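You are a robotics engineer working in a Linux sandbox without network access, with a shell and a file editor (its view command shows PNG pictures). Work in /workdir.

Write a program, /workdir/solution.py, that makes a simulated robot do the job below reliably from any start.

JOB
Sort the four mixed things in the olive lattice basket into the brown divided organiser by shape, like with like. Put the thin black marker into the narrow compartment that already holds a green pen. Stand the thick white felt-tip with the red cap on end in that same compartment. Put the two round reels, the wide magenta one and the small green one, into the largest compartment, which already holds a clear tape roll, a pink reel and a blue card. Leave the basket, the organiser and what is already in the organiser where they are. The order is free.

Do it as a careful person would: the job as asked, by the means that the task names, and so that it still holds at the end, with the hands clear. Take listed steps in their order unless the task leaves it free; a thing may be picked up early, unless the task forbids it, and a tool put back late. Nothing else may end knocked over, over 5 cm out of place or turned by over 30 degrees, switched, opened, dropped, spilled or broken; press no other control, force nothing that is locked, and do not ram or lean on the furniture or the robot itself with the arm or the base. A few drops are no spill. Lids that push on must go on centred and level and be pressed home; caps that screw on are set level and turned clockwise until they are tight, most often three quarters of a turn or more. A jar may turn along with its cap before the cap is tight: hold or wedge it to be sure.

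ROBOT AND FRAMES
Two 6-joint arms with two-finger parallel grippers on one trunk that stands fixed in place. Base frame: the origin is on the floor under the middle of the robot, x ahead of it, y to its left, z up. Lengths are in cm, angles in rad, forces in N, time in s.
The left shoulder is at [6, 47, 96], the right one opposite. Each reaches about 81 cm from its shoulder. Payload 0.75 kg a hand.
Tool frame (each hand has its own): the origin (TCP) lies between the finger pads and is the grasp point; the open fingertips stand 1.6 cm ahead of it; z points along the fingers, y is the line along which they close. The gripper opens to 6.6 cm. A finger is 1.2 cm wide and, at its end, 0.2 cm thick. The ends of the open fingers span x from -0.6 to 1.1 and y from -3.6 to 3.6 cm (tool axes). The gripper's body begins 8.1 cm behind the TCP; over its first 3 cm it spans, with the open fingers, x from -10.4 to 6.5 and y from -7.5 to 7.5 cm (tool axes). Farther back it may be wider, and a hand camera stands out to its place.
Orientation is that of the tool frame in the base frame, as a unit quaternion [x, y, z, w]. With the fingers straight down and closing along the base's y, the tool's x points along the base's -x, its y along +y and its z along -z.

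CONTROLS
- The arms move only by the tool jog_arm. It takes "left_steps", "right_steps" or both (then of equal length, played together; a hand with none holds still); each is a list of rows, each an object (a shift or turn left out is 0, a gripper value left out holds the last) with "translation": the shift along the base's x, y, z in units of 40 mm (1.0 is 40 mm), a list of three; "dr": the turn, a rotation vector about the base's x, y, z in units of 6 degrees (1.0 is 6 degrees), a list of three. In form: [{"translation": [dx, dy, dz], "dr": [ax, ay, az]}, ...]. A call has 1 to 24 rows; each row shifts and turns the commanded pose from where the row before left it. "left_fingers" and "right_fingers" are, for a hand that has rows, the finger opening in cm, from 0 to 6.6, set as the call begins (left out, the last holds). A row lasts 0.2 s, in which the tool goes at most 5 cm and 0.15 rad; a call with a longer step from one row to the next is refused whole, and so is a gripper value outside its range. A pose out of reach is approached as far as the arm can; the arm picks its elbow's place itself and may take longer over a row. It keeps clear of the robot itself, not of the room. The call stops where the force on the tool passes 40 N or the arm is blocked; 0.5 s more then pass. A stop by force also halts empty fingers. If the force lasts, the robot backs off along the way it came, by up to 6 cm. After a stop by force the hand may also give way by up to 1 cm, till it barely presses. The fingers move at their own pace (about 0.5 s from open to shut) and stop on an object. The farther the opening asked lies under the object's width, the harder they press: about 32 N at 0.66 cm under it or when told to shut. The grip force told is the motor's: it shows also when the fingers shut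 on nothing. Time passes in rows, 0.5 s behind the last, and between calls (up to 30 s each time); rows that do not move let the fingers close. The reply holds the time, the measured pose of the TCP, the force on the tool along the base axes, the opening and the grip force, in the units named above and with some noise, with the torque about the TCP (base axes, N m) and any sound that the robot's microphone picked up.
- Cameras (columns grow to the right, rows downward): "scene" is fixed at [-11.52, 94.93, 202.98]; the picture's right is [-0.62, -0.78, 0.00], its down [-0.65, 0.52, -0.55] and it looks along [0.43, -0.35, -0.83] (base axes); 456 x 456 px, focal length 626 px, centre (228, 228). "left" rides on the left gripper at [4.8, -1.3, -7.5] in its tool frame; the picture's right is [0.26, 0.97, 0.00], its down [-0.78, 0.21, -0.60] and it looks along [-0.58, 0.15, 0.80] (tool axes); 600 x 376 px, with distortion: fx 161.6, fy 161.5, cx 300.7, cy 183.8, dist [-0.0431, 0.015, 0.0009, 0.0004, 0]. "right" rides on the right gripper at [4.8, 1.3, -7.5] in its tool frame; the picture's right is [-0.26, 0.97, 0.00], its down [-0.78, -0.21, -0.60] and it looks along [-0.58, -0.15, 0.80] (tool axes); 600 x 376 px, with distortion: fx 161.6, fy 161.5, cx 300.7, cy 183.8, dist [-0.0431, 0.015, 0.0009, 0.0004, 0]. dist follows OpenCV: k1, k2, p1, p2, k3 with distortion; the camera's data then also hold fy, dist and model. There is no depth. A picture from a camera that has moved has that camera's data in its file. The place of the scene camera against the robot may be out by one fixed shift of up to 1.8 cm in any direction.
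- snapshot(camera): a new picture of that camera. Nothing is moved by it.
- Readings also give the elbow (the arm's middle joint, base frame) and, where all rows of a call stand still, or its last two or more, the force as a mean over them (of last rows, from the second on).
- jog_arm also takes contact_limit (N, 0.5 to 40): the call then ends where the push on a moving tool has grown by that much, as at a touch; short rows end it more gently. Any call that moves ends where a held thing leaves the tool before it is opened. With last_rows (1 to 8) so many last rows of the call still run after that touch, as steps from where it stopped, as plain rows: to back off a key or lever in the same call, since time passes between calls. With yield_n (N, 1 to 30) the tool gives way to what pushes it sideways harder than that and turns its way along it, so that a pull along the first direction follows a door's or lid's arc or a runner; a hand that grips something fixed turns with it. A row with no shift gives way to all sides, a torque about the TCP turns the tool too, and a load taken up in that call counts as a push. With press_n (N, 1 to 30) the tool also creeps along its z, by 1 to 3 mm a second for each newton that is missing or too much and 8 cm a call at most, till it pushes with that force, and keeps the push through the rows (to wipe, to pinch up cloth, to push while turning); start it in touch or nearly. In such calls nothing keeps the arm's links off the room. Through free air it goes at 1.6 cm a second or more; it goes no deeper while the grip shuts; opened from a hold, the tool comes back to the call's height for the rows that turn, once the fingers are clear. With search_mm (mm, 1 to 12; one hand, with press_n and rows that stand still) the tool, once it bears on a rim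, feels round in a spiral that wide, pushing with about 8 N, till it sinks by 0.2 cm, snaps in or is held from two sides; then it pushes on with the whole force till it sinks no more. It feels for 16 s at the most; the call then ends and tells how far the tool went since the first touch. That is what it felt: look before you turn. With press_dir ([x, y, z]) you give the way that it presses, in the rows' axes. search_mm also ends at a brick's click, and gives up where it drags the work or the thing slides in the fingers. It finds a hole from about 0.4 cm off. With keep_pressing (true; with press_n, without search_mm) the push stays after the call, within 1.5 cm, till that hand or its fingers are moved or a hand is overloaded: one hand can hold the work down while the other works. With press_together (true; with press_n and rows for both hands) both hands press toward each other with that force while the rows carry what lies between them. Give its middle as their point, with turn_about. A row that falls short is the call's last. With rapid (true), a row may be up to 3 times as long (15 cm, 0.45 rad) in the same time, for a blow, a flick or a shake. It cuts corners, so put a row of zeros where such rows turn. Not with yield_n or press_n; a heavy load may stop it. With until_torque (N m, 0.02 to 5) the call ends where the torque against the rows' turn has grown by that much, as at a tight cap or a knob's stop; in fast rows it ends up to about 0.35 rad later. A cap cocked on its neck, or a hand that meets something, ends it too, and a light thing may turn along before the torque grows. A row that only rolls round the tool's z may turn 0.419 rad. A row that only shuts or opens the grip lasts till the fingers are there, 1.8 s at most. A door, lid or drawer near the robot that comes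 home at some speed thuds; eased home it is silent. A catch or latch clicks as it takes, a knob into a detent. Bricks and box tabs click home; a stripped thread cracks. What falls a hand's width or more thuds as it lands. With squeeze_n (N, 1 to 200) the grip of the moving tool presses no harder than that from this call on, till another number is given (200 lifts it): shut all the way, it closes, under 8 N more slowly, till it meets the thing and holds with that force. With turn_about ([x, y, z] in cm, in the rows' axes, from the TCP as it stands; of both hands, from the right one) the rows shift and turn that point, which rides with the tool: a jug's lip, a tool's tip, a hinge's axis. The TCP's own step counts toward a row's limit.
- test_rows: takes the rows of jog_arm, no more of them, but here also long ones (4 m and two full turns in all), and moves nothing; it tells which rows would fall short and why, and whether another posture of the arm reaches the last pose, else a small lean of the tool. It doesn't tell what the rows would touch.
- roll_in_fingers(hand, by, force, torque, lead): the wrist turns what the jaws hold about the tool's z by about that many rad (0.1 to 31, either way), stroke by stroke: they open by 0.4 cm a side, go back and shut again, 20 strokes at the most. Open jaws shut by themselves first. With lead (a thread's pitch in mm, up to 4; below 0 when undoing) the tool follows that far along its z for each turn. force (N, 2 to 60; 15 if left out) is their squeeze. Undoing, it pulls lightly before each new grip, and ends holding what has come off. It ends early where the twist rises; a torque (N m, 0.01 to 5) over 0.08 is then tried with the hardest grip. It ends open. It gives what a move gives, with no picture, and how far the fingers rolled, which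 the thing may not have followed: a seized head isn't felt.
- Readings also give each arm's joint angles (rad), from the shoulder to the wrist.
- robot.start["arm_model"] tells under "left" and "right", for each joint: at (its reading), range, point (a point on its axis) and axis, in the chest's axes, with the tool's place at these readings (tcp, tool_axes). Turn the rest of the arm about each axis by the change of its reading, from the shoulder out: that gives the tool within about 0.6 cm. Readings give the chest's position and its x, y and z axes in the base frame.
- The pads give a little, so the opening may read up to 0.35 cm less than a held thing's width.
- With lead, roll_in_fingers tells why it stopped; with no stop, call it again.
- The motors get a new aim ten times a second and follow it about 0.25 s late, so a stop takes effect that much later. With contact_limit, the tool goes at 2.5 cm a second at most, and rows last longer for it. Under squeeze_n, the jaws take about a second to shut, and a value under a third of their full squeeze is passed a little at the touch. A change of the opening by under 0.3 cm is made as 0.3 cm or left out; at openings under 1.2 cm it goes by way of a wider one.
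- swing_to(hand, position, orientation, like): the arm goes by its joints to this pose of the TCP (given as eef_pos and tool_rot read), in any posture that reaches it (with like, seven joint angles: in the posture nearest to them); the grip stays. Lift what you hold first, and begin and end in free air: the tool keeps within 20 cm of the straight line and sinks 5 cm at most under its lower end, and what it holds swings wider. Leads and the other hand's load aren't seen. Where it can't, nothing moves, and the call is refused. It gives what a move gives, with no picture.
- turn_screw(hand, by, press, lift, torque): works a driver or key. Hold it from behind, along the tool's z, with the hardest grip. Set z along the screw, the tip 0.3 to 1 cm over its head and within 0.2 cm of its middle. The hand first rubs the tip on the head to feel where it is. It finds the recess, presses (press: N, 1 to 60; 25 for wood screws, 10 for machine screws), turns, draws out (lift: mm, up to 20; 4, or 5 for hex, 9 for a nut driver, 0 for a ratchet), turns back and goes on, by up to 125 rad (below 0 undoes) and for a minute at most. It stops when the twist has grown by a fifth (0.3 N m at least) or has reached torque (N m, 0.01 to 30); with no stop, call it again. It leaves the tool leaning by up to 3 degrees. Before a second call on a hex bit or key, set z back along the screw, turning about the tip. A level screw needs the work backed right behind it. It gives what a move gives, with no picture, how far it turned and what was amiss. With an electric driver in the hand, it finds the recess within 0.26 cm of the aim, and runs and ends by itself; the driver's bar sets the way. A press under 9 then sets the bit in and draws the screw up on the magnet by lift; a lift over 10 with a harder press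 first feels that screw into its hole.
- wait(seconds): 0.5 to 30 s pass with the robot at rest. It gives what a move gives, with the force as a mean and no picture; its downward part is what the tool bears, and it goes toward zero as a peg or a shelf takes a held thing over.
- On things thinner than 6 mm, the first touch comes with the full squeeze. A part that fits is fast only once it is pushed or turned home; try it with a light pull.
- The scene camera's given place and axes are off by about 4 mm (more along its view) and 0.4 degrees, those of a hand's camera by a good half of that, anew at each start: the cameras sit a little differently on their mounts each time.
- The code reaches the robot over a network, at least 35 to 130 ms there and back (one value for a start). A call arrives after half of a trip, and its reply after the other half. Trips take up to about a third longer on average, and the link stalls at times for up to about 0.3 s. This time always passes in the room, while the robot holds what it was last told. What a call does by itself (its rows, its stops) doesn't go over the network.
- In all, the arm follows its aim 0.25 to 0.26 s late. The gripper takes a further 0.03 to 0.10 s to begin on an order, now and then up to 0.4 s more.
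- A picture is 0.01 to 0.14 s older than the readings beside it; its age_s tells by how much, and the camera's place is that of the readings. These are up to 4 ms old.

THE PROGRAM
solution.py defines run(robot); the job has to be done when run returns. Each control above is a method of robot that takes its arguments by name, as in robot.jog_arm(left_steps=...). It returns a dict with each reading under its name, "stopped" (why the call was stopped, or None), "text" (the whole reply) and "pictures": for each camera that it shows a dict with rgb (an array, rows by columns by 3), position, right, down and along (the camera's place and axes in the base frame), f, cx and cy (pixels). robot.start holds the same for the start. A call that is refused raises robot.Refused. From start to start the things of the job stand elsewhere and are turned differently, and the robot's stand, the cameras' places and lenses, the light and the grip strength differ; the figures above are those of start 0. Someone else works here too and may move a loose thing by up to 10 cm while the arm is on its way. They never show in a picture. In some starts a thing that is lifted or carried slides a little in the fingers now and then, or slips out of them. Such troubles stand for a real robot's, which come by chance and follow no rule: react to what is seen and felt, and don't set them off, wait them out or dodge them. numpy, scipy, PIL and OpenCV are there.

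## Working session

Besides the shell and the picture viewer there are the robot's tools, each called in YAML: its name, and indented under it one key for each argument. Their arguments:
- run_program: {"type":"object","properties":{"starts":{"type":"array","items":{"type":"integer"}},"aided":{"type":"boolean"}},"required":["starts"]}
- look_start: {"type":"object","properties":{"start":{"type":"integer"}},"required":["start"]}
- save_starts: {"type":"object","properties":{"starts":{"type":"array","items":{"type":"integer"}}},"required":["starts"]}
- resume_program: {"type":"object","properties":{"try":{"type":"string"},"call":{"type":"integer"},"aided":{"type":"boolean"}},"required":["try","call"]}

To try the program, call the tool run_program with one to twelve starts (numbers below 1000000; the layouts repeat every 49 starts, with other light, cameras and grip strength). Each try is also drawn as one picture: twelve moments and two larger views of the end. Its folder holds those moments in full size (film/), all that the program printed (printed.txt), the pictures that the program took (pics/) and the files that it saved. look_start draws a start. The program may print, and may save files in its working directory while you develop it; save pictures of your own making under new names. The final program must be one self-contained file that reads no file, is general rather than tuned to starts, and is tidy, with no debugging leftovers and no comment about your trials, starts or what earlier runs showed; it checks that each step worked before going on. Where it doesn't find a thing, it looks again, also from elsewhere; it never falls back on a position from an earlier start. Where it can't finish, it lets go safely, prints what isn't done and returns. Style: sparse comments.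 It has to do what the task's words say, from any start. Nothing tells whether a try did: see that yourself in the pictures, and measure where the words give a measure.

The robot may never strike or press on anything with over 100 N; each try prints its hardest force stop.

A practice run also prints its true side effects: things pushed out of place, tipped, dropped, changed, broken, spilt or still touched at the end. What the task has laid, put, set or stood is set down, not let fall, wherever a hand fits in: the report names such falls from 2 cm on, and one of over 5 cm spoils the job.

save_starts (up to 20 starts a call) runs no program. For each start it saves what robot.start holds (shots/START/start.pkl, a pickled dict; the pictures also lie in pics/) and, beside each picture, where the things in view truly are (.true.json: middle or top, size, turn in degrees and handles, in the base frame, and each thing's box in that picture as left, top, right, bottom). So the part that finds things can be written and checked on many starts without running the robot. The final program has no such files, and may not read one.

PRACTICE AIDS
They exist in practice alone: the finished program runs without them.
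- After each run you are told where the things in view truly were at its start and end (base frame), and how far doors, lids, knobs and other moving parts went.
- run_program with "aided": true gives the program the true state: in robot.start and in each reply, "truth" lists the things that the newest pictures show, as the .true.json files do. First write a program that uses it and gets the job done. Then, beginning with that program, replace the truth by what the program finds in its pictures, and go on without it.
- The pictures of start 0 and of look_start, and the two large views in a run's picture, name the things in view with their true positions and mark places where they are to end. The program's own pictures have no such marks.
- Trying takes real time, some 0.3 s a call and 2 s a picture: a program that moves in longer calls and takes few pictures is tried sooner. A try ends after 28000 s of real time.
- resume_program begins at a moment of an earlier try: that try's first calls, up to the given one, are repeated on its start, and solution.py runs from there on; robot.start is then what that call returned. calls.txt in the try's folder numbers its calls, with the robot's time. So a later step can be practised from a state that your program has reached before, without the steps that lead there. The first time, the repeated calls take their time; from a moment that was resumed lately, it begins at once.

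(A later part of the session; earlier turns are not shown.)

run_program:
  starts: [7]
  aided: true

```text
start 7: the program ran to its end; ended at 13 s after 4 calls; force stops 0; side effects: none; picture: runs/008_start7/film.png
truly, at the start (base frame, cm): black marker middle [67.9, -53.7, 76.8], turned -135.0 degrees; organiser pen slot top [35.1, -82.2, 76.6], turned 69.0 degrees; marker pen middle [65.1, -50.9, 77.2], turned -135.0 degrees; magenta ribbon reel middle [58.9, -49.7, 77.1], turned -135.0 degrees; organiser big compartment top [39.2, -73.0, 76.6], turned 69.0 degrees; green thread reel middle [61.9, -44.9, 77.3], turned -135.0 degrees; craft stick middle [31.9, -65.0, 80.6], turned 65.0 degrees; craft stick middle [33.0, -65.5, 80.7], turned 65.0 degrees; craft stick middle [34.1, -65.9, 80.6], turned 65.0 degrees; narrow tape roll middle [40.4, -70.3, 80.6], turned 159.0 degrees; pink ribbon reel middle [40.4, -70.3, 80.2], turned 159.0 degrees; half stick middle [28.7, -71.1, 81.5], turned 65.0 degrees; half stick middle [29.5, -71.6, 81.4], turned 65.0 degrees; olive lattice basket middle [63.7, -49.5, 78.3], turned -135.0 degrees; long stick offcut middle [31.3, -72.5, 81.7], turned 65.0 degrees; half stick middle [29.3, -72.1, 81.3], turned 65.0 degrees
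truly, at the end (base frame, cm): black marker middle [67.9, -53.7, 76.8], turned -135.0 degrees; organiser pen slot top [35.1, -82.2, 76.6], turned 69.0 degrees; marker pen middle [65.1, -50.9, 77.2], turned -135.0 degrees; magenta ribbon reel middle [58.9, -49.7, 77.1], turned -135.0 degrees; organiser big compartment top [39.2, -73.0, 76.6], turned 69.0 degrees; green thread reel middle [61.9, -44.9, 77.3], turned -135.0 degrees; pink ribbon middle [37.2, -78.8, 82.6], its own corners [[31.7, -80.8, 82.6], [31.9, -81.3, 82.6], [42.8, -76.9, 82.6], [42.6, -76.4, 82.6]], 100% lying open; narrow tape roll middle [40.4, -70.3, 80.6], turned 159.0 degrees; blue card sheet middle [34.0, -75.7, 80.9], its own corners [[34.2, -78.5, 76.6], [36.4, -74.1, 76.6], [33.8, -72.8, 85.1], [31.9, -77.4, 85.2]], 39% lying open; long stick offcut middle [31.3, -72.5, 81.7], turned 65.0 degrees; pink ribbon reel middle [40.4, -70.3, 80.2], turned 159.0 degrees; long stick offcut middle [31.0, -73.2, 81.5], turned 65.0 degrees; half stick middle [30.2, -72.5, 81.3], turned 65.0 degrees; half stick middle [29.5, -71.6, 81.4], turned 65.0 degrees; half stick middle [29.9, -73.2, 81.0], turned 65.0 degrees; half stick middle [29.3, -72.1, 81.3], turned 65.0 degrees
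Traceback (most recent call last):
  File "solution.py", line 1621, in run
    try: _run(_Robot(robot))
         ~~~~^^^^^^^^^^^^^^^
  File "solution.py", line 1507, in run
    job.sort()
    ~~~~~~~~^^
  File "solution.py", line 1491, in sort
    self.find_containers()
    ~~~~~~~~~~~~~~~~~~~~^^
  File "solution.py", line 1391, in find_containers
    view = self.overlook(box.pose[:3, 3])
  File "solution.py", line 1379, in overlook
    return self.room.view(arm)
           ~~~~~~~~~~~~~~^^^^^
  File "solution.py", line 1540, in g
    try: r = f(*a, **k)
             ~^^^^^^^^^
  File "solution.py", line 1078, in view
    owner.read(reply)
    ~~~~~~~~~~^^^^^^^
  File "solution.py", line 909, in read
    self.joints = np.delete(reply[self.name + "_joint angles"], 2) * self.mirror
                            ~~~~~^^^^^^^^^^^^^^^^^^^^^^^^^^^^^
KeyError: 'right_joint angles'
```

```bash
cd /workdir && wc -l src/*.py dev/*.py && cat src/a_base.py src/b_shapes.py
```

```text
  131 src/a_base.py
  132 src/b_shapes.py
  176 src/c_view.py
  227 src/d_items.py
   42 src/e_kin.py
   48 src/f_belief.py
  121 src/g_search.py
  158 src/h_arm.py
  130 src/i_room.py
  177 src/j_plan.py
  168 src/k_job.py
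   62 dev/ba_org.py
    5 dev/build.py
   23 dev/common.py
  114 dev/debug.py
   33 dev/kin.py
   16 dev/lib.py
   36 dev/t_plan.py
   42 dev/t_scene.py
   44 dev/t_things.py
   28 dev/tab.py
 1913 total
import copy
import functools
import itertools
from collections import namedtuple

import cv2
import numpy as np
from scipy.spatial.transform import Rotation

UP = np.array([0.0, 0.0, 1.0])
TABLE = 76.0


# ---------------------------------------------------------------- geometry

def unit(v):
    v = np.asarray(v, float)
    return v / np.maximum(np.linalg.norm(v, axis=-1, keepdims=True), 1e-9)


def rot(v):
    return cv2.Rodrigues(np.asarray(v, float))[0]


def rotvec(r):
    return Rotation.from_matrix(r).as_rotvec()


def pose(p=(0, 0, 0), r=None):
    t = np.eye(4)
    t[:3, 3] = p
    if r is not None:
        t[:3, :3] = r
    return t


def flat_pose(x, y, yaw, z=TABLE):
    return pose((x, y, z), rot(yaw * UP))


def inv(t):
    return pose(-t[:3, :3].T @ t[:3, 3], t[:3, :3].T)


def apply(t, pts):
    return np.asarray(pts, float) @ t[:3, :3].T + t[:3, 3]


def shifted(t, d):
    return pose(t[:3, 3] + d, t[:3, :3])


def nudged(t, d):
    """t shifted by d[:3] and turned about its own origin by d[3:], in the outer axes."""
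    return pose(t[:3, 3] + d[:3], rot(d[3:]) @ t[:3, :3])


def gap(a, b):
    """The d with nudged(a, d) == b."""
    return np.r_[b[:3, 3] - a[:3, 3], rotvec(b[:3, :3] @ a[:3, :3].T)]


def axes(x, z):
    z = unit(z)
    x = unit(x - z * np.dot(x, z))
    return np.c_[x, np.cross(z, x), z]


def heading(a):
    return np.array([np.cos(a), np.sin(a), 0.0])


def line(a, b, step):
    a, b = np.asarray(a, float), np.asarray(b, float)
    n = max(1, int(round(np.linalg.norm(b - a) / step)))
    return a + (np.arange(n)[:, None] + 0.5) / n * (b - a)


def ring(radius, z, n=48):
    a = np.arange(n) * 2 * np.pi / n
    return np.c_[radius * np.cos(a), radius * np.sin(a), np.full(n, z)]


def at_height(poly, z):
    return np.c_[poly, np.full(len(poly), z)]


def on_level(grid, z):
    return np.dstack([grid, np.full(grid.shape[:2], z)])


def corners(lo, hi):
    return np.array(list(itertools.product(*zip(lo, hi))), float)


def sides(poly):
    return zip(poly, np.roll(poly, -1, axis=0))


def both(a, b):
    """Signed distance to the common part of two shapes that meet at a right angle."""
    return np.hypot(np.maximum(a, 0), np.maximum(b, 0)) + np.minimum(np.maximum(a, b), 0)


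def span(x, lo, hi):
    return np.maximum(lo - x, x - hi)


def polygon_gap(p, poly):
    """Signed distance to a convex anticlockwise polygon."""
    d = [(p[..., :2] - a) @ unit([b[1] - a[1], a[0] - b[0]]) for a, b in sides(np.asarray(poly, float))]
    return np.max(d, axis=0)


def box_gap(p, lo, hi):
    d = span(p, np.array(lo), np.array(hi))
    return both(both(d[..., 0], d[..., 1]), d[..., 2])


def rod_gap(p, a, b, radius):
    a, b = np.asarray(a, float), np.asarray(b, float)
    s = np.clip((p - a) @ (b - a) / np.dot(b - a, b - a), 0, 1)
    return np.linalg.norm(p - a - s[..., None] * (b - a), axis=-1) - radius


def drum_gap(p, middle, axis, radius, length):
    h = (p - middle) @ axis
    r = np.linalg.norm(p - middle - h[..., None] * axis, axis=-1)
    return both(r - radius, np.abs(h) - length / 2)


# ---------------------------------------------------------------- the gripper's shape (tool frame)

TIP = np.array([0.32, 0.0, 1.6])
# Sections of a finger: distance behind the tip, x from, x to, inner and outer y beyond half the opening.
FINGER = np.array([[0.0, -0.16, 0.80, 0.00, 0.22],
                   [2.5, -1.02, 1.32, 0.22, 1.27],
                   [4.6, -1.74, 1.80, 0.41, 2.10],
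                   [5.3, -1.98, 2.25, 0.48, 2.35],
                   [5.8, -2.15, 2.55, 0.52, 2.50],
                   [6.3, -2.35, 2.60, 0.56, 2.58],
                   [6.9, -2.45, 2.50, 0.62, 2.60],
                   [7.3, -2.00, 2.20, 0.65, 2.60],
                   [9.2, -2.00, 2.20, 0.70, 2.60]])
# Rail, motor, wrist, camera, camera stalk, bracket and the block on it.
BODY = [((-2.3, -7.6, -10.3), (2.3, 7.6, -7.5)), ((-3.4, -3.0, -14.0), (3.4, 3.0, -8.8)),
        ((-3.0, -3.8, -23.0), (3.0, 3.8, -14.0)), ((4.0, -2.5, -9.4), (6.5, 2.5, -7.1)),
        ((2.3, -1.8, -9.4), (4.0, 1.8, -8.2)), ((-6.0, -2.0, -13.6), (-3.4, 2.0, -11.2)),
        ((-10.5, -2.4, -14.2), (-6.0, 2.4, -10.0))]


def finger_sections(width, side):
    return np.array([[(x, side * (width / 2 + y), TIP[2] - d) for x, y in ((x0, y0), (x1, y0), (x1, y1), (x0, y1))]
                     for d, x0, x1, y0, y1 in FINGER])


@functools.lru_cache(maxsize=64)
def finger_points(width, step=0.45):
    pts = []
    for side in (1, -1):
        sections = finger_sections(width, side)
        for lo, hi in zip(sections, sections[1:]):
            coarse = step * (1 if lo[0, 2] > -3.5 else 2)
            for s in np.linspace(0, 1, int(np.ceil((lo[0, 2] - hi[0, 2]) / coarse)), endpoint=False):
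                loop = lo + s * (hi - lo)
                pts += [loop] + [line(a, b, 2 * coarse) for a, b in sides(loop) if np.linalg.norm(b - a) > 1]
    return np.concatenate(pts)


def body_points(step=1.3):
    pts = []
    for lo, hi in BODY:
        p = np.array(list(itertools.product(*[np.linspace(a, b, 1 + int(np.ceil((b - a) / step)))
                                              for a, b in zip(lo, hi)])))
        pts.append(p[box_gap(p, lo, hi) > -1e-6])
    return np.concatenate(pts)


BODY_POINTS = body_points()


def fingertip_edges(width):
    edges = Edges()
    for side in (1, -1):
        tip, back = finger_sections(width, side)[:2]
        for a, b in ((tip[0], tip[1]), (back[0], tip[0]), (tip[2], back[2])):
            a, b = (b, a) if side > 0 else (a, b)
            edges.add_line(a + 0.08 * (b - a), b + 0.08 * (a - b), DARK, 0.14)
    return edges


def blot(view, points, margin=3):
    """Takes the outline of a convex set of points (camera frame) out of the picture's free part."""
    points = points[points[:, 2] > 0.2]
    if len(points) > 2:
        hull = cv2.convexHull(np.int32(np.round(view.pixels(points))))
        cv2.fillConvexPoly(view.free, hull, 0)
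        cv2.polylines(view.free, [hull], True, 0, 2 * margin)


def blot_fingers(view, width, mount):
    for side in (1, -1):
        sections = finger_sections(width, side)
        for lo, hi in zip(sections, sections[1:]):
            outline = np.concatenate([line(a, b, 0.2) for loop in (lo, hi) for a, b in sides(loop)] + [lo, hi])
            blot(view, apply(inv(mount), outline))
    view.free[-36:] = 0


# ---------------------------------------------------------------- the organiser
# Its frame lies on the table under the middle of the largest compartment, x away from the pen slot.

RIM, FLOOR = 6.6, 0.6
OUTER = np.array([(-13.3, -5.1), (9.05, -5.82), (9.1, 11.52), (-12.16, 13.03)])
SLOT = np.array([(-12.16, -3.8), (-8.44, -3.99), (-8.0, 4.68), (-11.61, 4.84)])
LARGE = np.array([(-7.27, -4.01), (6.97, -4.5), (7.01, 3.87), (-6.88, 4.65)])
STICK_BINS = (np.array([(-10.45, 7.27), (-0.09, 6.71), (0.11, 10.8), (-9.8, 11.37)]),
              np.array([(0.51, 6.63), (7.91, 6.19), (7.91, 10.23), (0.71, 10.64)]))
RIBBON = np.array([(-10.43, 3.72), (-2.37, -4.86), (-1.83, -4.41), (-9.9, 4.22)])
CARD = np.array([(-6.99, 2.65, 0.6), (-1.99, 2.22, 0.6), (-1.72, 4.96, 9.18), (-6.71, 5.11, 9.28)])
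GREEN_PEN = ((-9.17, 2.03, 1.15), (-9.5, -4.27, 7.45), 0.4)
TAPE = (np.array([3.03, -0.18, 4.6]), unit([1, 0, 0]), 4.05, 2.2)
STICKS = (((5.5, 6.2, 5.5), (9.2, 10.2, 8.7)), ((-3.2, 6.6, 5.5), (1.2, 10.6, 7.9)),
          ((-10.4, 7.0, 5.5), (-8.8, 10.4, 7.2)), ((-7.8, 10.4, 5.5), (-4.6, 11.9, 8.3)))


def walls_gap(p):
    hollow = np.min([polygon_gap(p, c) for c in (SLOT, LARGE) + STICK_BINS], axis=0)
    return both(np.maximum(polygon_gap(p, OUTER), -hollow), p[..., 2] - RIM)


def ribbon_gap(p):
    return both(polygon_gap(p, RIBBON), np.abs(p[..., 2] - RIM) - 0.05)


def contents_gap(p):
    frame = pose(CARD.mean(axis=0), axes(CARD[1] - CARD[0], np.cross(CARD[1] - CARD[0], CARD[3] - CARD[0])))
    card = box_gap(apply(inv(frame), p), (-2.55, -4.55, -0.1), (2.55, 4.55, 0.1))
    return np.min([card, drum_gap(p, *TAPE), rod_gap(p, *GREEN_PEN)] + [box_gap(p, *b) for b in STICKS], axis=0)


def organiser_gap(p):
    return np.min([walls_gap(p), ribbon_gap(p), contents_gap(p)], axis=0)


def add_prism_outline(edges, poly, low, high, eye, colour):
    faces = [np.cross(np.r_[b - a, 0], UP) @ (eye - np.r_[a, 0]) > 0 for a, b in sides(poly)]
    for i, (a, b) in enumerate(sides(poly)):
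        z = low if faces[i] else high
        a, b = a + 0.8 * unit(b - a), b + 0.8 * unit(a - b)
        edges.add_line(np.r_[a, z], np.r_[b, z], colour, 0.5)


def organiser_edges(eye):
    edges = Edges()
    for hollow in (SLOT, LARGE) + STICK_BINS:
        edges.add_loop(at_height(hollow, RIM)[::-1], BRIGHT)
    edges.keep(ribbon_gap(edges.p) > 0.25)
    edges.add_loop(at_height(RIBBON, RIM + 0.03), PINK, 0.3)
    add_prism_outline(edges, OUTER, 0.2, RIM - 0.2, eye, BROWN)
    return edges.keep(unhidden(edges.p, eye, lambda p: contents_gap(p) - 0.2, start=0.0))
```

```bash
cd /workdir && cat src/c_view.py src/d_items.py
```

```text
# ---------------------------------------------------------------- pictures and edge fitting

# Colour directions (RGB) in which a surface stands out from what lies beside it.
BRIGHT = np.array([0.33, 0.33, 0.33])
DARK = -BRIGHT
BROWN = np.array([1.0, 0.0, -1.0])
OLIVE = np.array([0.1, 0.2, -0.9])
PINK = np.array([0.7, -1.0, 0.7])
MAGENTA = np.array([0.5, -0.6, 0.6])
GREEN = np.array([-0.7, 1.0, 0.0])
RED = np.array([0.9, -0.9, 0.0])
WHITE = np.array([0.0, 0.1, 0.7])


def sample(img, uv, border=0):
    flat = np.asarray(uv, np.float32).reshape(-1, 2)
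    padded = np.pad(flat, ((0, -len(flat) % 256), (0, 0))).reshape(-1, 256, 2)
    out = cv2.remap(img, padded, None, cv2.INTER_LINEAR, borderValue=[border] * 4)
    return out.reshape((-1,) + img.shape[2:])[:len(flat)].reshape(uv.shape[:-1] + img.shape[2:])


class View:
    """A picture with its lens, its place and its colour slopes."""

    def __init__(self, pic):
        self.rgb = np.asarray(pic["rgb"], np.float32)
        self.f = np.array([pic["f"], pic.get("fy", pic["f"])])
        self.centre = np.array([pic["cx"], pic["cy"]])
        self.dist = np.array(pic.get("dist", np.zeros(5)), float)
        self.given_place = pose(pic["position"], axes(np.array(pic["right"]), pic["along"]))
        self.owner = self.joints = None
        self.free = np.ones(self.rgb.shape[:2], np.float32)
        soft = cv2.GaussianBlur(self.rgb, (0, 0), 0.7)
        level = cv2.GaussianBlur(self.rgb, (0, 0), 4) + 25
        self.slope = [cv2.Sobel(soft, cv2.CV_32F, dx, 1 - dx) / (8 * level) for dx in (1, 0)]

    def attach(self, owner):
        """From now on the camera's place follows what is known of its owner."""
        self.owner, self.joints = owner, owner.joints

    @property
    def place(self):
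        return self.owner.camera(self.joints) if self.owner else self.given_place

    def hide(self, hulls, margin=2):
        for hull in hulls:
            blot(self, apply(inv(self.place), hull), margin)

    def without(self, hulls, margin=1):
        view = copy.copy(self)
        view.free = self.free.copy()
        view.hide(hulls, margin)
        return view

    def pixels(self, p):
        """Pixels of points given in the camera's own frame; far outside for those out of sight."""
        z = np.maximum(p[..., 2], 1e-3)
        x, y = p[..., 0] / z, p[..., 1] / z
        k1, k2, p1, p2, k3 = self.dist
        r = np.minimum(x * x + y * y, 7)
        g = 1 + r * (k1 + r * (k2 + r * k3))
        xy = np.stack([x * g + 2 * p1 * x * y + p2 * (r + 2 * x * x),
                       y * g + 2 * p2 * x * y + p1 * (r + 2 * y * y)], -1)
        return np.clip(self.centre + self.f * xy, -5000, 5000)

    def project(self, p):
        return self.pixels(apply(inv(self.place), p))

    def sees(self, p):
        return sample(self.free, self.project(p)) > 0.99


class Edges:
    """Points on a model's edges. Seen from the camera, the coloured side lies left of the tangent."""

    def __init__(self):
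        self.p, self.t, self.colour = np.zeros((3, 0, 3))

    def add(self, p, t, colour):
        self.p = np.r_[self.p, p]
        self.t = np.r_[self.t, np.broadcast_to(unit(t), p.shape)]
        self.colour = np.r_[self.colour, np.broadcast_to(colour, p.shape)]

    def add_facing(self, p, t, inward, eye, colour):
        left = np.sum(np.cross(eye - p, t) * inward, axis=1, keepdims=True)
        self.add(p, np.where(left > 0, 1, -1) * t, colour)

    def add_line(self, a, b, colour, step=0.4):
        self.add(line(a, b, step), np.subtract(b, a), colour)

    def add_loop(self, poly, colour, step=0.4):
        for a, b in sides(poly):
            self.add_line(a, b, colour, step)

    def keep(self, mask):
        self.p, self.t, self.colour = self.p[mask], self.t[mask], self.colour[mask]
        return self


def unhidden(p, eye, gap_of, reach=12.0, start=0.6, depth=0.08):
    """Which points have a line of sight to the eye past the solid with signed distance gap_of."""
    way = eye - p
    s = np.minimum(np.arange(start, reach, 0.3)[None], np.linalg.norm(way, axis=1)[:, None])
    return gap_of(p[:, None] + s[..., None] * unit(way)[:, None]).min(axis=1, initial=9) > -depth


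def edge_profiles(view, edges, to_camera, offsets):
    uv = view.pixels(apply(to_camera, edges.p))
    t = unit(view.pixels(apply(to_camera, edges.p + 0.05 * edges.t)) - uv)
    normal = np.c_[t[:, 1], -t[:, 0]]
    spots = uv[:, None] + offsets[None, :, None] * normal[:, None]
    slope = sum(sample(g, spots) * normal[:, None, i:i + 1] for i, g in enumerate(view.slope))
    strength = np.einsum("nkc,nc->nk", slope, edges.colour) * (sample(view.free, spots) > 0.5)
    return uv, normal, strength


def settle(view, edges, placing, sigma, d, reaches, roughness):
    """Draws the model's edges onto the picture's; placing(d) takes the model to the camera's frame."""
    info = np.diag(sigma ** -2.0)
    rows = np.arange(len(edges.p))
    for reach in reaches:
        step = max(0.5, reach / 8)
        offsets = np.arange(-2 * reach - step, 2 * reach + step + 1e-6, step)
        uv, normal, s = edge_profiles(view, edges, placing(d), offsets)
        mid = s[:, 1:-1]
        worth = np.where((mid >= s[:, :-2]) & (mid > s[:, 2:]), np.minimum(mid, 0.1 + 0.3 * mid), 0)
        k = np.argmax(worth * np.exp(-0.5 * (offsets[1:-1] / reach) ** 2), axis=1) + 1
        a, b, c = s[rows, k - 1], s[rows, k], s[rows, k + 1]
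        miss = offsets[k] + step * np.clip(0.5 * (a - c) / np.minimum(a - 2 * b + c, -1e-6), -1, 1)
        trust = np.clip((worth[rows, k - 1] - 0.015) / 0.06, 0, 1)
        jac = np.stack([np.sum((view.pixels(apply(placing(d + 1e-3 * e), edges.p)) - uv) * normal, 1) / 1e-3
                        for e in np.eye(len(d))], 1)
        scale = max(0.6 * roughness, 0.4 * reach)
        move = np.zeros(len(d))
        for width in (2.5 * scale, 1.5 * scale, scale):
            w = trust / (1 + ((miss - jac @ move) / width) ** 2) ** 2 / (2 * scale) ** 2
            info = jac.T @ (jac * w[:, None]) + np.diag(sigma ** -2.0)
            move = np.linalg.solve(info, jac.T @ (w * miss) - d / sigma ** 2)
        d = d + move
    return d, np.linalg.inv(info)


def edge_match(view, edges, to_camera):
    """The share of the model's edges that the picture bears out."""
    s = edge_profiles(view, edges, to_camera, np.array([-0.7, 0, 0.7]))[2].max(axis=1)
    return float(np.mean(np.clip(s / 0.08, 0, 1)))


def fit(view, edges_from, placing, sigma, tries=1, reach=4.0, roughness=1.0):
    """Best placing(d) within the spread sigma. Returns d, the match (0 to 1) and d's covariance."""
    sigma = np.asarray(sigma, float)

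    def visible(d):
        edges = edges_from(inv(placing(d))[:3, 3])
        if len(edges.p):
            edges.keep(sample(view.free, view.pixels(apply(placing(d), edges.p))) > 0.99)
        return edges

    def merit(edges, d):
        return edge_match(view, edges, placing(d)) - 0.004 * np.sum((d / sigma) ** 2)

    zero = np.zeros(len(sigma))
    edges = visible(zero)
    if len(edges.p) < 8:
        return zero, 0.0, np.diag(sigma ** 2)
    starts = [zero] + list(np.random.default_rng(0).normal(size=(tries - 1, len(sigma))) * sigma * 0.8)
    found = [settle(view, edges, placing, sigma, d, reach * np.array([1.5, 1, 0.7, 0.5, 0.4]), 1)[0] for d in starts]
    results = []
    for d in sorted(found, key=lambda d: -merit(edges, d))[:3]:
        edges = visible(d)
        if len(edges.p) >= 8:
            d, cov = settle(view, edges, placing, sigma, d, roughness * np.array([2, 1.5, 1.5, 1, 1]), roughness)
            results.append((merit(edges, d), d, edge_match(view, edges, placing(d)), cov))
    return max(results, key=lambda r: r[0])[1:] if results else (zero, 0.0, np.diag(sigma ** 2))


# ---------------------------------------------------------------- the items of the job

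# A way to take a thing: the tool's pose, the opening before and after, and how much it is to be avoided.
Grip = namedtuple("Grip", "tool opening width cost")


def pinch(point, x, z, depth):
    """The tool pose that has the point between the fingers, depth behind their tips."""
    return pose(point, axes(x, z)) @ pose(depth * UP - TIP)


class Item:
    """Something with a pose in the room, an outline (edges) and a signed distance (own_gap)."""
    pose = None
    roughness = 1.0

    def nudge(self, d):
        if self.pose is not None:
            self.pose = nudged(self.pose, d)

    def gap(self, p):
        return self.own_gap(apply(inv(self.pose), p))


class Container(Item):
    def covers(self, xy):
        return polygon_gap(apply(inv(self.pose), np.r_[xy[:2], TABLE]), self.outline) < 0

    def placed_hulls(self, solid=False):
        block = [np.r_[at_height(self.outline, 0), at_height(self.outline, self.height)]]
        return [apply(self.pose, hull) for hull in self.hulls() + (block if solid else [])]


class Organiser(Container):
    name = "organiser"
    outline, height, floor = OUTER, RIM, FLOOR
    edges = staticmethod(organiser_edges)
    CORNER, STEP = np.array([-16.0, -9.0, 0.0]), 0.15

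    def __init__(self):
        x, y, self.heights = [np.arange(lo, hi, self.STEP) for lo, hi in zip(self.CORNER, (12, 16, 15))]
        self.ground = np.stack(np.meshgrid(x, y, indexing="ij"), -1)
        self.field = self.tabulate(organiser_gap)

    def tabulate(self, gap_of):
        return np.stack([np.float32(gap_of(on_level(self.ground, z))) for z in self.heights], -1)

    def hulls(self):
        return [np.r_[at_height(OUTER, 0), at_height(OUTER, RIM)], CARD] + [corners(*box) for box in STICKS]

    def own_gap(self, p):
        cell = np.rint((p - self.CORNER) / self.STEP).astype(np.int32)
        inside = np.clip(cell, 0, np.array(self.field.shape) - 1)
        beyond = np.abs(cell - inside).max(axis=-1) * self.STEP
        return self.field[inside[..., 0], inside[..., 1], inside[..., 2]] + beyond


class Basket(Container):
    """Its frame lies on the table under its middle, y toward the wider end."""
    name = "basket"
    height, floor = 4.6, 0.3
    roughness = 3.0
    HALF = np.array([(5.2, -10.8), (6.3, -10.1), (6.8, -8.6), (8.95, 5.8), (8.85, 8.0), (7.9, 9.9), (6.1, 10.9)])
    outline = np.r_[HALF, HALF[::-1] * (-1, 1)]

    def hulls(self):
        """The solid bands at the top and at the foot of the lattice."""
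        def level(side, z):
            return at_height(np.array(side) * (0.89 + 0.11 * z / self.height), z)

        return [np.r_[level(side, low), level(side, high)]
                for side in sides(self.outline) for low, high in ((0.3, 1.0), (3.3, self.height))]

    def own_gap(self, p):
        side = polygon_gap(p, self.outline) + 0.8 * np.clip(1 - p[..., 2] / self.height, 0, 1)
        return both(np.abs(side + 0.15) - 0.2, p[..., 2] - self.height)

    def edges(self, eye):
        edges = Edges()
        for a, b in sides(self.outline):
            out = unit([b[1] - a[1], a[0] - b[0], 0])
            if (out - UP / self.height) @ (eye - np.r_[a, self.height]) < 0:
                edges.add_line(np.r_[a, self.height - 0.3], np.r_[b, self.height - 0.3], OLIVE, 0.5)
            else:
                edges.add_line(np.r_[a, 0.1] - out, np.r_[b, 0.1] - out, OLIVE, 0.5)
        return edges


class Thing(Item):
    """A loose thing, round about its z axis. Its parts are drums: from z, to z, radius, colour."""
    hole = 0.0
    patch_at = 0.0

    def __init__(self):
        self.length = self.parts[-1][1] - self.parts[0][0]
        self.radius = max(part[2] for part in self.parts)
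        self.points = np.concatenate([ring(self.radius, z, int(8 + 8 * self.radius))
                                      for z in np.linspace(-0.5, 0.5, int(2 + self.length / 0.6)) * self.length])

    def own_gap(self, p):
        r = np.hypot(p[..., 0], p[..., 1])
        return both(span(r, self.hole or -9, self.radius), np.abs(p[..., 2]) - self.length / 2)

    def edges(self, eye):
        edges = Edges()
        away = np.hypot(eye[0], eye[1])
        for low, high, radius, colour in self.parts:
            middle = UP * (low + high) / 2
            for z in (low, high):
                p = ring(radius, z, int(16 + 16 * radius))
                near = np.sum((p * (1, 1, 0)) * (eye - p), axis=1) > 0
                end = abs(z) > self.length / 2 - 0.1
                p = p[near != (end and (eye[2] - z) * (z - middle[2]) > 0)]
                if end or colour is RED:
                    edges.add_facing(p, np.cross(UP, p), (middle - p) * (1 if end else UP), eye, colour)
            if self.hole and abs(eye[2]) > 0.4 * away:
                p = ring(self.hole, np.sign(eye[2]) * self.length / 2, 28)
                edges.add_facing(p, np.cross(UP, p), p * (1, 1, 0), eye, colour)
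            if not self.hole and away > 1.2 * radius:
                for turn in np.arccos(radius / away) * np.array([1, -1]):
                    out = radius * heading(np.arctan2(eye[1], eye[0]) + turn)
                    edges.add_facing(line(out + UP * low, out + UP * high, 0.4), UP, -out, eye, colour)
        return edges


class Reel(Thing):
    compartment, window = LARGE, ((-4.6, -2.2), (0.8, 2.2))
    release, free_drop, drop_cost = 0.7, 1.2, 1.5

    def lying(self, xy, floor, along):
        return [pose((*xy, floor + self.length / 2))]

    def slanted(self, xy, floor, along):
        return [pose((*xy, floor + self.length))] + [pose((*xy, floor + self.radius), axes(UP, heading(a)))
                                                     for a in np.arange(6) * np.pi / 6]

    def lead(self, hold):
        return hold[:3, 3]

    def grips(self):
        middle, axis = self.pose[:3, 3], self.pose[:3, 2] * np.sign(self.pose[2, 2])
        if axis[2] < 0.6:
            up = unit(UP - axis * axis[2])
            for way, lean in itertools.product((1, -1), (-0.5, -0.25, 0, 0.25, 0.5)):
                z = rot(lean * axis) @ -up
                tool = pinch(middle - z * self.radius, way * np.cross(axis, z), z, 1.5)
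                yield Grip(tool, self.length + 1.4, self.length, 1 + abs(lean))
            return
        for turn, lean in itertools.product(np.radians(np.arange(0, 360, 15)), (0, -0.25, 0.25, -0.5, 0.5)):
            x, y, _ = axes(heading(turn), -axis).T
            z = rot(lean * y) @ -axis
            for aside, depth, opening, width, cost in self.pinches:
                tool = pinch(middle + axis * self.length / 2 + aside * y, x, z, depth - 0.2 * abs(lean))
                yield Grip(tool, opening, width, cost + 3 * lean ** 2)

    def attitudes(self, hold):
        """Tool orientations over the organiser, each with its cost."""
        tilts = [np.zeros(3)] + [t * heading(a) for t in (0.2, 0.4, 0.6) for a in np.arange(8) * np.pi / 4]
        for tilt, turn in itertools.product(tilts, np.radians(np.arange(0, 360, 15))):
            r = rot(tilt) @ axes(heading(turn), -UP)
            yield r, 0.5 * tilt @ tilt + 2 * min(1 - (r @ hold[:3, 2])[2] ** 2, 0.4)


class MagentaReel(Reel):
    """Too wide for the compartment with fingers round it, so one finger goes into its hole."""
    name, tint, patch = "magenta reel", "magenta", (6.0, 6.0)
    parts, hole = [(-0.8, 0.8, 3.0, MAGENTA)], 1.1
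    pinches = [(1.9, 1.0, 3.05, 2.1, 0), (-1.9, 1.0, 3.05, 2.1, 0)]
    target = (-2.6, -0.9), 2.0


class GreenReel(Reel):
    name, tint, patch = "green reel", "green", (3.2, 3.2)
    parts, hole = [(-1.0, 1.0, 1.6, GREEN)], 0.55
    pinches = [(0, 1.3, 4.6, 3.2, 0), (0, 1.3, 4.0, 3.2, 0.2)]
    target = (-2.0, -0.3), 1.5


class Pen(Thing):
    """Taken near one end by a leaning hand, and stood in the slot so that it tips away from the ribbon."""
    compartment, window = SLOT, ((-11.4, -2.2), (-9.6, 3.4))
    release, free_drop, drop_cost = 1.0, 0.15, 4.0

    def lying(self, xy, floor, along):
        return [pose((*xy, floor + self.radius), axes(UP, way * along)) @ pose(-self.patch_at * UP)
                for way in ((1, -1) if self.patch_at else (1,))]

    def slanted(self, xy, floor, along):
        return [shifted(at, UP) for at in self.lying(xy, floor, along)]

    def top(self, hold):
        """The direction, in the tool frame, toward the end that is held."""
        return hold[:3, 2] * np.sign((TIP - hold[:3, 3]) @ hold[:3, 2])

    def lead(self, hold):
        return hold[:3, 3] - self.top(hold) * self.length / 2

    def grips(self):
        middle, axis = self.pose[:3, 3], self.pose[:3, 2]
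        up = unit(UP - axis * axis[2])
        for (along, cost), lean, spare in itertools.product(self.pinches, np.radians([-25, 0, 15, 22, 30, 38, 46]),
                                                            (1.7, 0.9)):
            foot = -np.sign(along) * axis
            depth = (self.radius - self.tip_lift - 0.48 * abs(np.sin(lean))) / np.cos(lean)
            tool = pinch(middle + along * axis, -foot, foot * np.sin(lean) - up * np.cos(lean), depth)
            yield Grip(tool, 2 * self.radius + spare, 2 * self.radius, cost + 3 * (lean - 0.42) ** 2)

    def attitudes(self, hold):
        for (lean, cost), turn in itertools.product(self.leans, np.radians(np.arange(0, 360, 10))):
            upright = axes(heading(turn), (-0.02, -np.sin(lean), np.cos(lean)))
            yield upright @ axes(np.array([0.0, 1.0, 0.0]), self.top(hold)).T, cost


class FeltTip(Pen):
    name, tint, patch, patch_at = "white felt-tip", "red", (1.8, 4.8), 4.3
    parts = [(-6.72, -5.95, 0.85, RED), (-5.95, 1.8, 0.85, WHITE), (2.0, 6.68, 0.9, RED)]
    pinches, tip_lift = [(1.0, 0), (3.0, 1.0), (-1.5, 1.5), (-3.5, 1.5)], 0.2
    leans, target = [(0.18, 0)], ((-10.85, -1.2), 0.5)


class Marker(Pen):
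    name, tint, patch = "black marker", "black", (1.1, 7.6)
    parts = [(-3.8, 3.8, 0.53, DARK)]
    pinches, tip_lift = [(2.7, 0), (-2.7, 0)], 0.0
    leans, target = [(0.2, 0), (0.1, 0.3), (0.35, 0.2)], ((-10.7, 2.6), 1.0)
```

```bash
cd /workdir && cat src/e_kin.py src/f_belief.py src/g_search.py
```

```text
# ---------------------------------------------------------------- the arms' kinematics
# Joints: turn, shoulder, elbow, forearm roll, wrist bend, tool roll. The wrist always bends the same way.

UPPER_ARM, UPPER_ARM_SLANT, FOREARM, HAND = np.hypot(6, 30), np.arctan2(6, 30), 30.0, 20.0
LOWEST = np.array([-2.0, -1.81, 0.2, -3.05, 0.2, -3.05])
HIGHEST = np.array([2.0, 1.22, 2.75, 3.05, 2.0, 3.05])


def turn_z(a):
    c, s = np.cos(a), np.sin(a)
    return np.array([[c, -s, 0], [s, c, 0], [0, 0, 1]])


def turn_y(a):
    c, s = np.cos(a), np.sin(a)
    return np.array([[c, 0, s], [0, 1, 0], [-s, 0, c]])


def forward(shoulder, q):
    plane = turn_z(q[0])
    forearm = plane @ turn_y(q[1] + q[2])
    wrist = shoulder + UPPER_ARM * (plane @ turn_y(q[1] + UPPER_ARM_SLANT))[:, 2] + FOREARM * forearm[:, 2]
    tool = forearm @ turn_z(q[3]) @ turn_y(q[4]) @ turn_z(q[5])
    return pose(wrist + HAND * tool[:, 2], tool)


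def backward(shoulder, tool):
    wrist = tool[:3, 3] - HAND * tool[:3, 2] - shoulder
    d = np.linalg.norm(wrist)
    turn, slope = np.arctan2(wrist[1], wrist[0]), np.arctan2(np.hypot(wrist[0], wrist[1]), wrist[2])
    upper = slope - np.arccos(np.clip((UPPER_ARM ** 2 + d * d - FOREARM ** 2) / (2 * UPPER_ARM * d), -1, 1))
    lower = slope + np.arccos(np.clip((FOREARM ** 2 + d * d - UPPER_ARM ** 2) / (2 * FOREARM * d), -1, 1))
    m = (turn_z(turn) @ turn_y(lower)).T @ tool[:3, :3]
    return np.array([turn, upper - UPPER_ARM_SLANT, lower - upper + UPPER_ARM_SLANT, np.arctan2(m[1, 2], m[0, 2]),
                     np.arccos(np.clip(m[2, 2], -1, 1)), np.arctan2(m[2, 1], -m[2, 0])])


def joint_room(q):
    """How far the joints are from their limits and from the stretched or straight-wristed arm."""
    return float(np.min(np.minimum(q - LOWEST - (0, 0, 0.2, 0, 0, 0), HIGHEST - q)))


# ---------------------------------------------------------------- what is known of the room

FLAT = np.array([1.0, 1.0, 0.03, 0.004, 0.004, 0.15])
ANYHOW = np.array([1.5, 1.5, 1.0, 0.3, 0.3, 0.3])


class Belief:
    """A Kalman filter over the errors of the arms, of the scene camera and of the items' poses."""

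    def __init__(self, members):
        self.slots = {member: np.arange(6 * i, 6 * i + 6) for i, member in enumerate(members)}
        self.cov = np.zeros((6 * len(members),) * 2)

    def loosen(self, member, sigma):
        self.cov[self.slots[member], self.slots[member]] += np.square(sigma)

    def restart(self, member, sigma):
        self.cov[self.slots[member]] = self.cov[:, self.slots[member]] = 0
        self.loosen(member, sigma)

    def assess(self, view, item, hidden_by, tries, reach=4.0):
        """Fits the item's outline to the view. Returns the match (None out of sight) and a call to adopt it."""
        slots = np.r_[self.slots[view.owner], self.slots[item]]

        def seen(x):
            return inv(view.owner.camera(view.joints, x[:6])) @ nudged(item.pose, x[6:])

        def edges(eye):
            found = item.edges(eye)
            return found.keep(unhidden(apply(item.pose, found.p), apply(item.pose, eye), hidden_by))

        eye = apply(inv(item.pose), view.place[:3, 3])
        if view.sees(apply(item.pose, edges(eye).p)).sum() < 0.25 * len(item.edges(eye).p):
            return None, None
        values, vectors = np.linalg.eigh(self.cov)
        root = vectors * np.sqrt(np.maximum(values, 0))
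        jac = np.stack([gap(seen(np.zeros(12)), seen(1e-4 * e)) / 1e-4 for e in np.eye(12)], 1)
        modes = root @ np.linalg.svd(jac @ root[slots], full_matrices=False)[2].T
        u, match, cov = fit(view, edges, lambda u: seen(modes[slots] @ u), np.ones(6), tries, reach, item.roughness)

        def adopt():
            for member, slot in self.slots.items():
                member.nudge(modes[slot] @ u)
            self.cov -= modes @ (np.eye(6) - cov) @ modes.T

        return match - 0.004 * u @ u, adopt


# ---------------------------------------------------------------- searching a picture

CELL = 0.5
MAP = np.stack(np.meshgrid(np.arange(5, 105, CELL), np.arange(-125, 125, CELL), indexing="ij"), -1)


def map_cells(p):
    cell = np.rint((p[..., :2] - MAP[0, 0]) / CELL).astype(int)
    cell = np.clip(cell, 0, np.array(MAP.shape[:2]) - 1)
    return cell[..., 0], cell[..., 1]


def balanced(view):
    """The picture in shares of its brightest colourless surface."""
    rgb = cv2.GaussianBlur(view.rgb, (0, 0), 0.6)
    low = rgb.min(axis=2)
    return rgb / np.median(rgb[low >= np.percentile(low, 92)], axis=0)


def from_above(view, z):
    """The balanced colours of the level z on the map, and where they are in sight."""
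    p = on_level(MAP, z)
    return sample(balanced(view), view.project(p)), view.sees(p)


def bare(rgb):
    """Where a map shows plain pale surface, lit or in shadow."""
    low, high = rgb.min(axis=2), rgb.max(axis=2)
    rough = cv2.morphologyEx(low, cv2.MORPH_BLACKHAT, np.ones((5, 5), np.uint8)) > 0.12
    return (low > np.maximum(0.78 * high, 0.3)) & (cv2.blur(np.float32(rough), (5, 5)) < 0.15)


def peaks(score, apart, count):
    score, found = score.copy(), []
    for _ in range(count):
        found.append(np.unravel_index(np.argmax(score), score.shape))
        cv2.circle(score, (int(found[-1][1]), int(found[-1][0])), int(apart), -9, -1)
    return found


def disc_mean(img, weight, inner, outer):
    r = np.arange(-outer, outer + CELL, CELL)
    r = np.hypot(r, r[:, None])
    kernel = np.float32((r >= inner) & (r <= outer))
    weight = np.float32(weight)
    return cv2.filter2D(np.float32(img) * weight, -1, kernel) / (cv2.filter2D(weight, -1, kernel) + 0.2 * kernel.sum())


def container_seeds(view, count=6):
    """Middles of the busy patches of a container's size that have bare surface round them."""
    rgb, seen = from_above(view, TABLE + 3)
    busy = ~bare(rgb)
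    score = disc_mean(busy, seen, 0, 10) * disc_mean(~busy, seen, 13, 17)
    score[np.hypot(MAP[..., 0] - 6, np.abs(MAP[..., 1]) - 47) > 78] = 0
    return [MAP[cell] for cell in peaks(score, 8 / CELL, count)]


def container_guesses(view, item, count=4):
    """Poses at which the container's outline meets the most edges."""
    middle = np.r_[(item.outline.min(axis=0) + item.outline.max(axis=0)) / 2, 0]
    shifts = np.array(list(itertools.product(np.arange(-5, 5.1, 0.5), repeat=2)))
    slopes = np.dstack([cv2.GaussianBlur(g, (0, 0), 1.0) * view.free[..., None] for g in view.slope])
    guesses = []
    for seed, yaw in itertools.product(container_seeds(view), np.radians(np.arange(0, 360, 6))):
        at = flat_pose(*seed, yaw) @ pose(-middle)
        edges = item.edges(apply(inv(at), view.place[:3, 3]))
        edges.keep(slice(None, None, 3))
        uv = view.project(apply(at, edges.p))
        t = unit(view.project(apply(at, edges.p + 0.05 * edges.t)) - uv)
        moved = view.project(at_height(seed + shifts, TABLE + 4)) - view.project(np.r_[seed, TABLE + 4])
        cell = np.clip(np.rint(uv + moved[:, None]).astype(int), 0, np.array(slopes.shape[1::-1]) - 1)
        weights = np.c_[edges.colour * t[:, 1:], -edges.colour * t[:, :1]]
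        score = np.clip(np.einsum("snc,nc->sn", slopes[cell[..., 1], cell[..., 0]], weights), -0.02, 0.06).mean(axis=1)
        guesses.append((score.max(), shifted(at, np.r_[shifts[np.argmax(score)], 0])))
    best = []
    for _, at in sorted(guesses, key=lambda g: -g[0]):
        if len(best) < count and all(np.abs(gap(at, other) / (2, 2, 1, 1, 1, 0.25)).max() > 1 for other in best):
            best.append(at)
    return best


def tint_of(view, tint):
    """How strongly each pixel has this tint, from 0 to 1."""
    r, g, b = np.moveaxis(np.log(balanced(view) + 0.05), 2, 0)
    return np.clip({"magenta": np.minimum(r, b + 0.2) - g,
                    "green": 1.3 * (g - r),
                    "red": 1.2 * (r - g - 1.5 * np.abs(b - g)),
                    "black": -0.6 * (r + 0.4 + 0.3 * np.maximum(r - b - 0.3, 0))}[tint], 0, 1)


def patches(view, thing, middle, reach, count=4):
    """Contrast, middle and direction of the places that look most like the thing's coloured patch."""
    step = 0.2
    tint = tint_of(view, thing.tint)
    across, along = (np.array(thing.patch) / step).astype(int)
    grid = np.stack(np.meshgrid(*[np.arange(-reach, reach, step)] * 2, indexing="ij"), -1)
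    turns = np.radians(np.arange(0, 180, 10 if along > across else 180))
    scores, spots = [], []
    for turn in turns:
        p = apply(flat_pose(*middle, turn), on_level(grid, 1.4))
        uv = view.project(p)
        seen = np.float32(sample(view.free, uv) > 0.99)
        level = sample(tint, uv) * seen

        def mean(rows, columns):
            return cv2.blur(level, (columns, rows)) / np.maximum(cv2.blur(seen, (columns, rows)), 0.6)

        around = [np.roll(mean(along, 3), side * (across // 2 + 4), 1) for side in (1, -1)]
        around += [np.roll(mean(4, across), side * (along // 2 + 5), 0) for side in (1, -1)]
        scores.append(mean(int(0.85 * along), int(0.75 * across)) - (np.max(around, 0) + np.mean(around, 0)) / 2)
        spots.append(p[..., :2])
    found = []
    for score, p, turn in zip(scores, spots, turns):
        found += [(score[cell], p[cell], heading(turn)) for cell in peaks(score, 2 / step, count)]
    best = []
    for patch in sorted(found, key=lambda f: -f[0]):
        if patch[0] > 0.08 and all(np.linalg.norm(patch[1] - other[1]) > 3 for other in best):
            best.append(patch)
    return best[:count]
```

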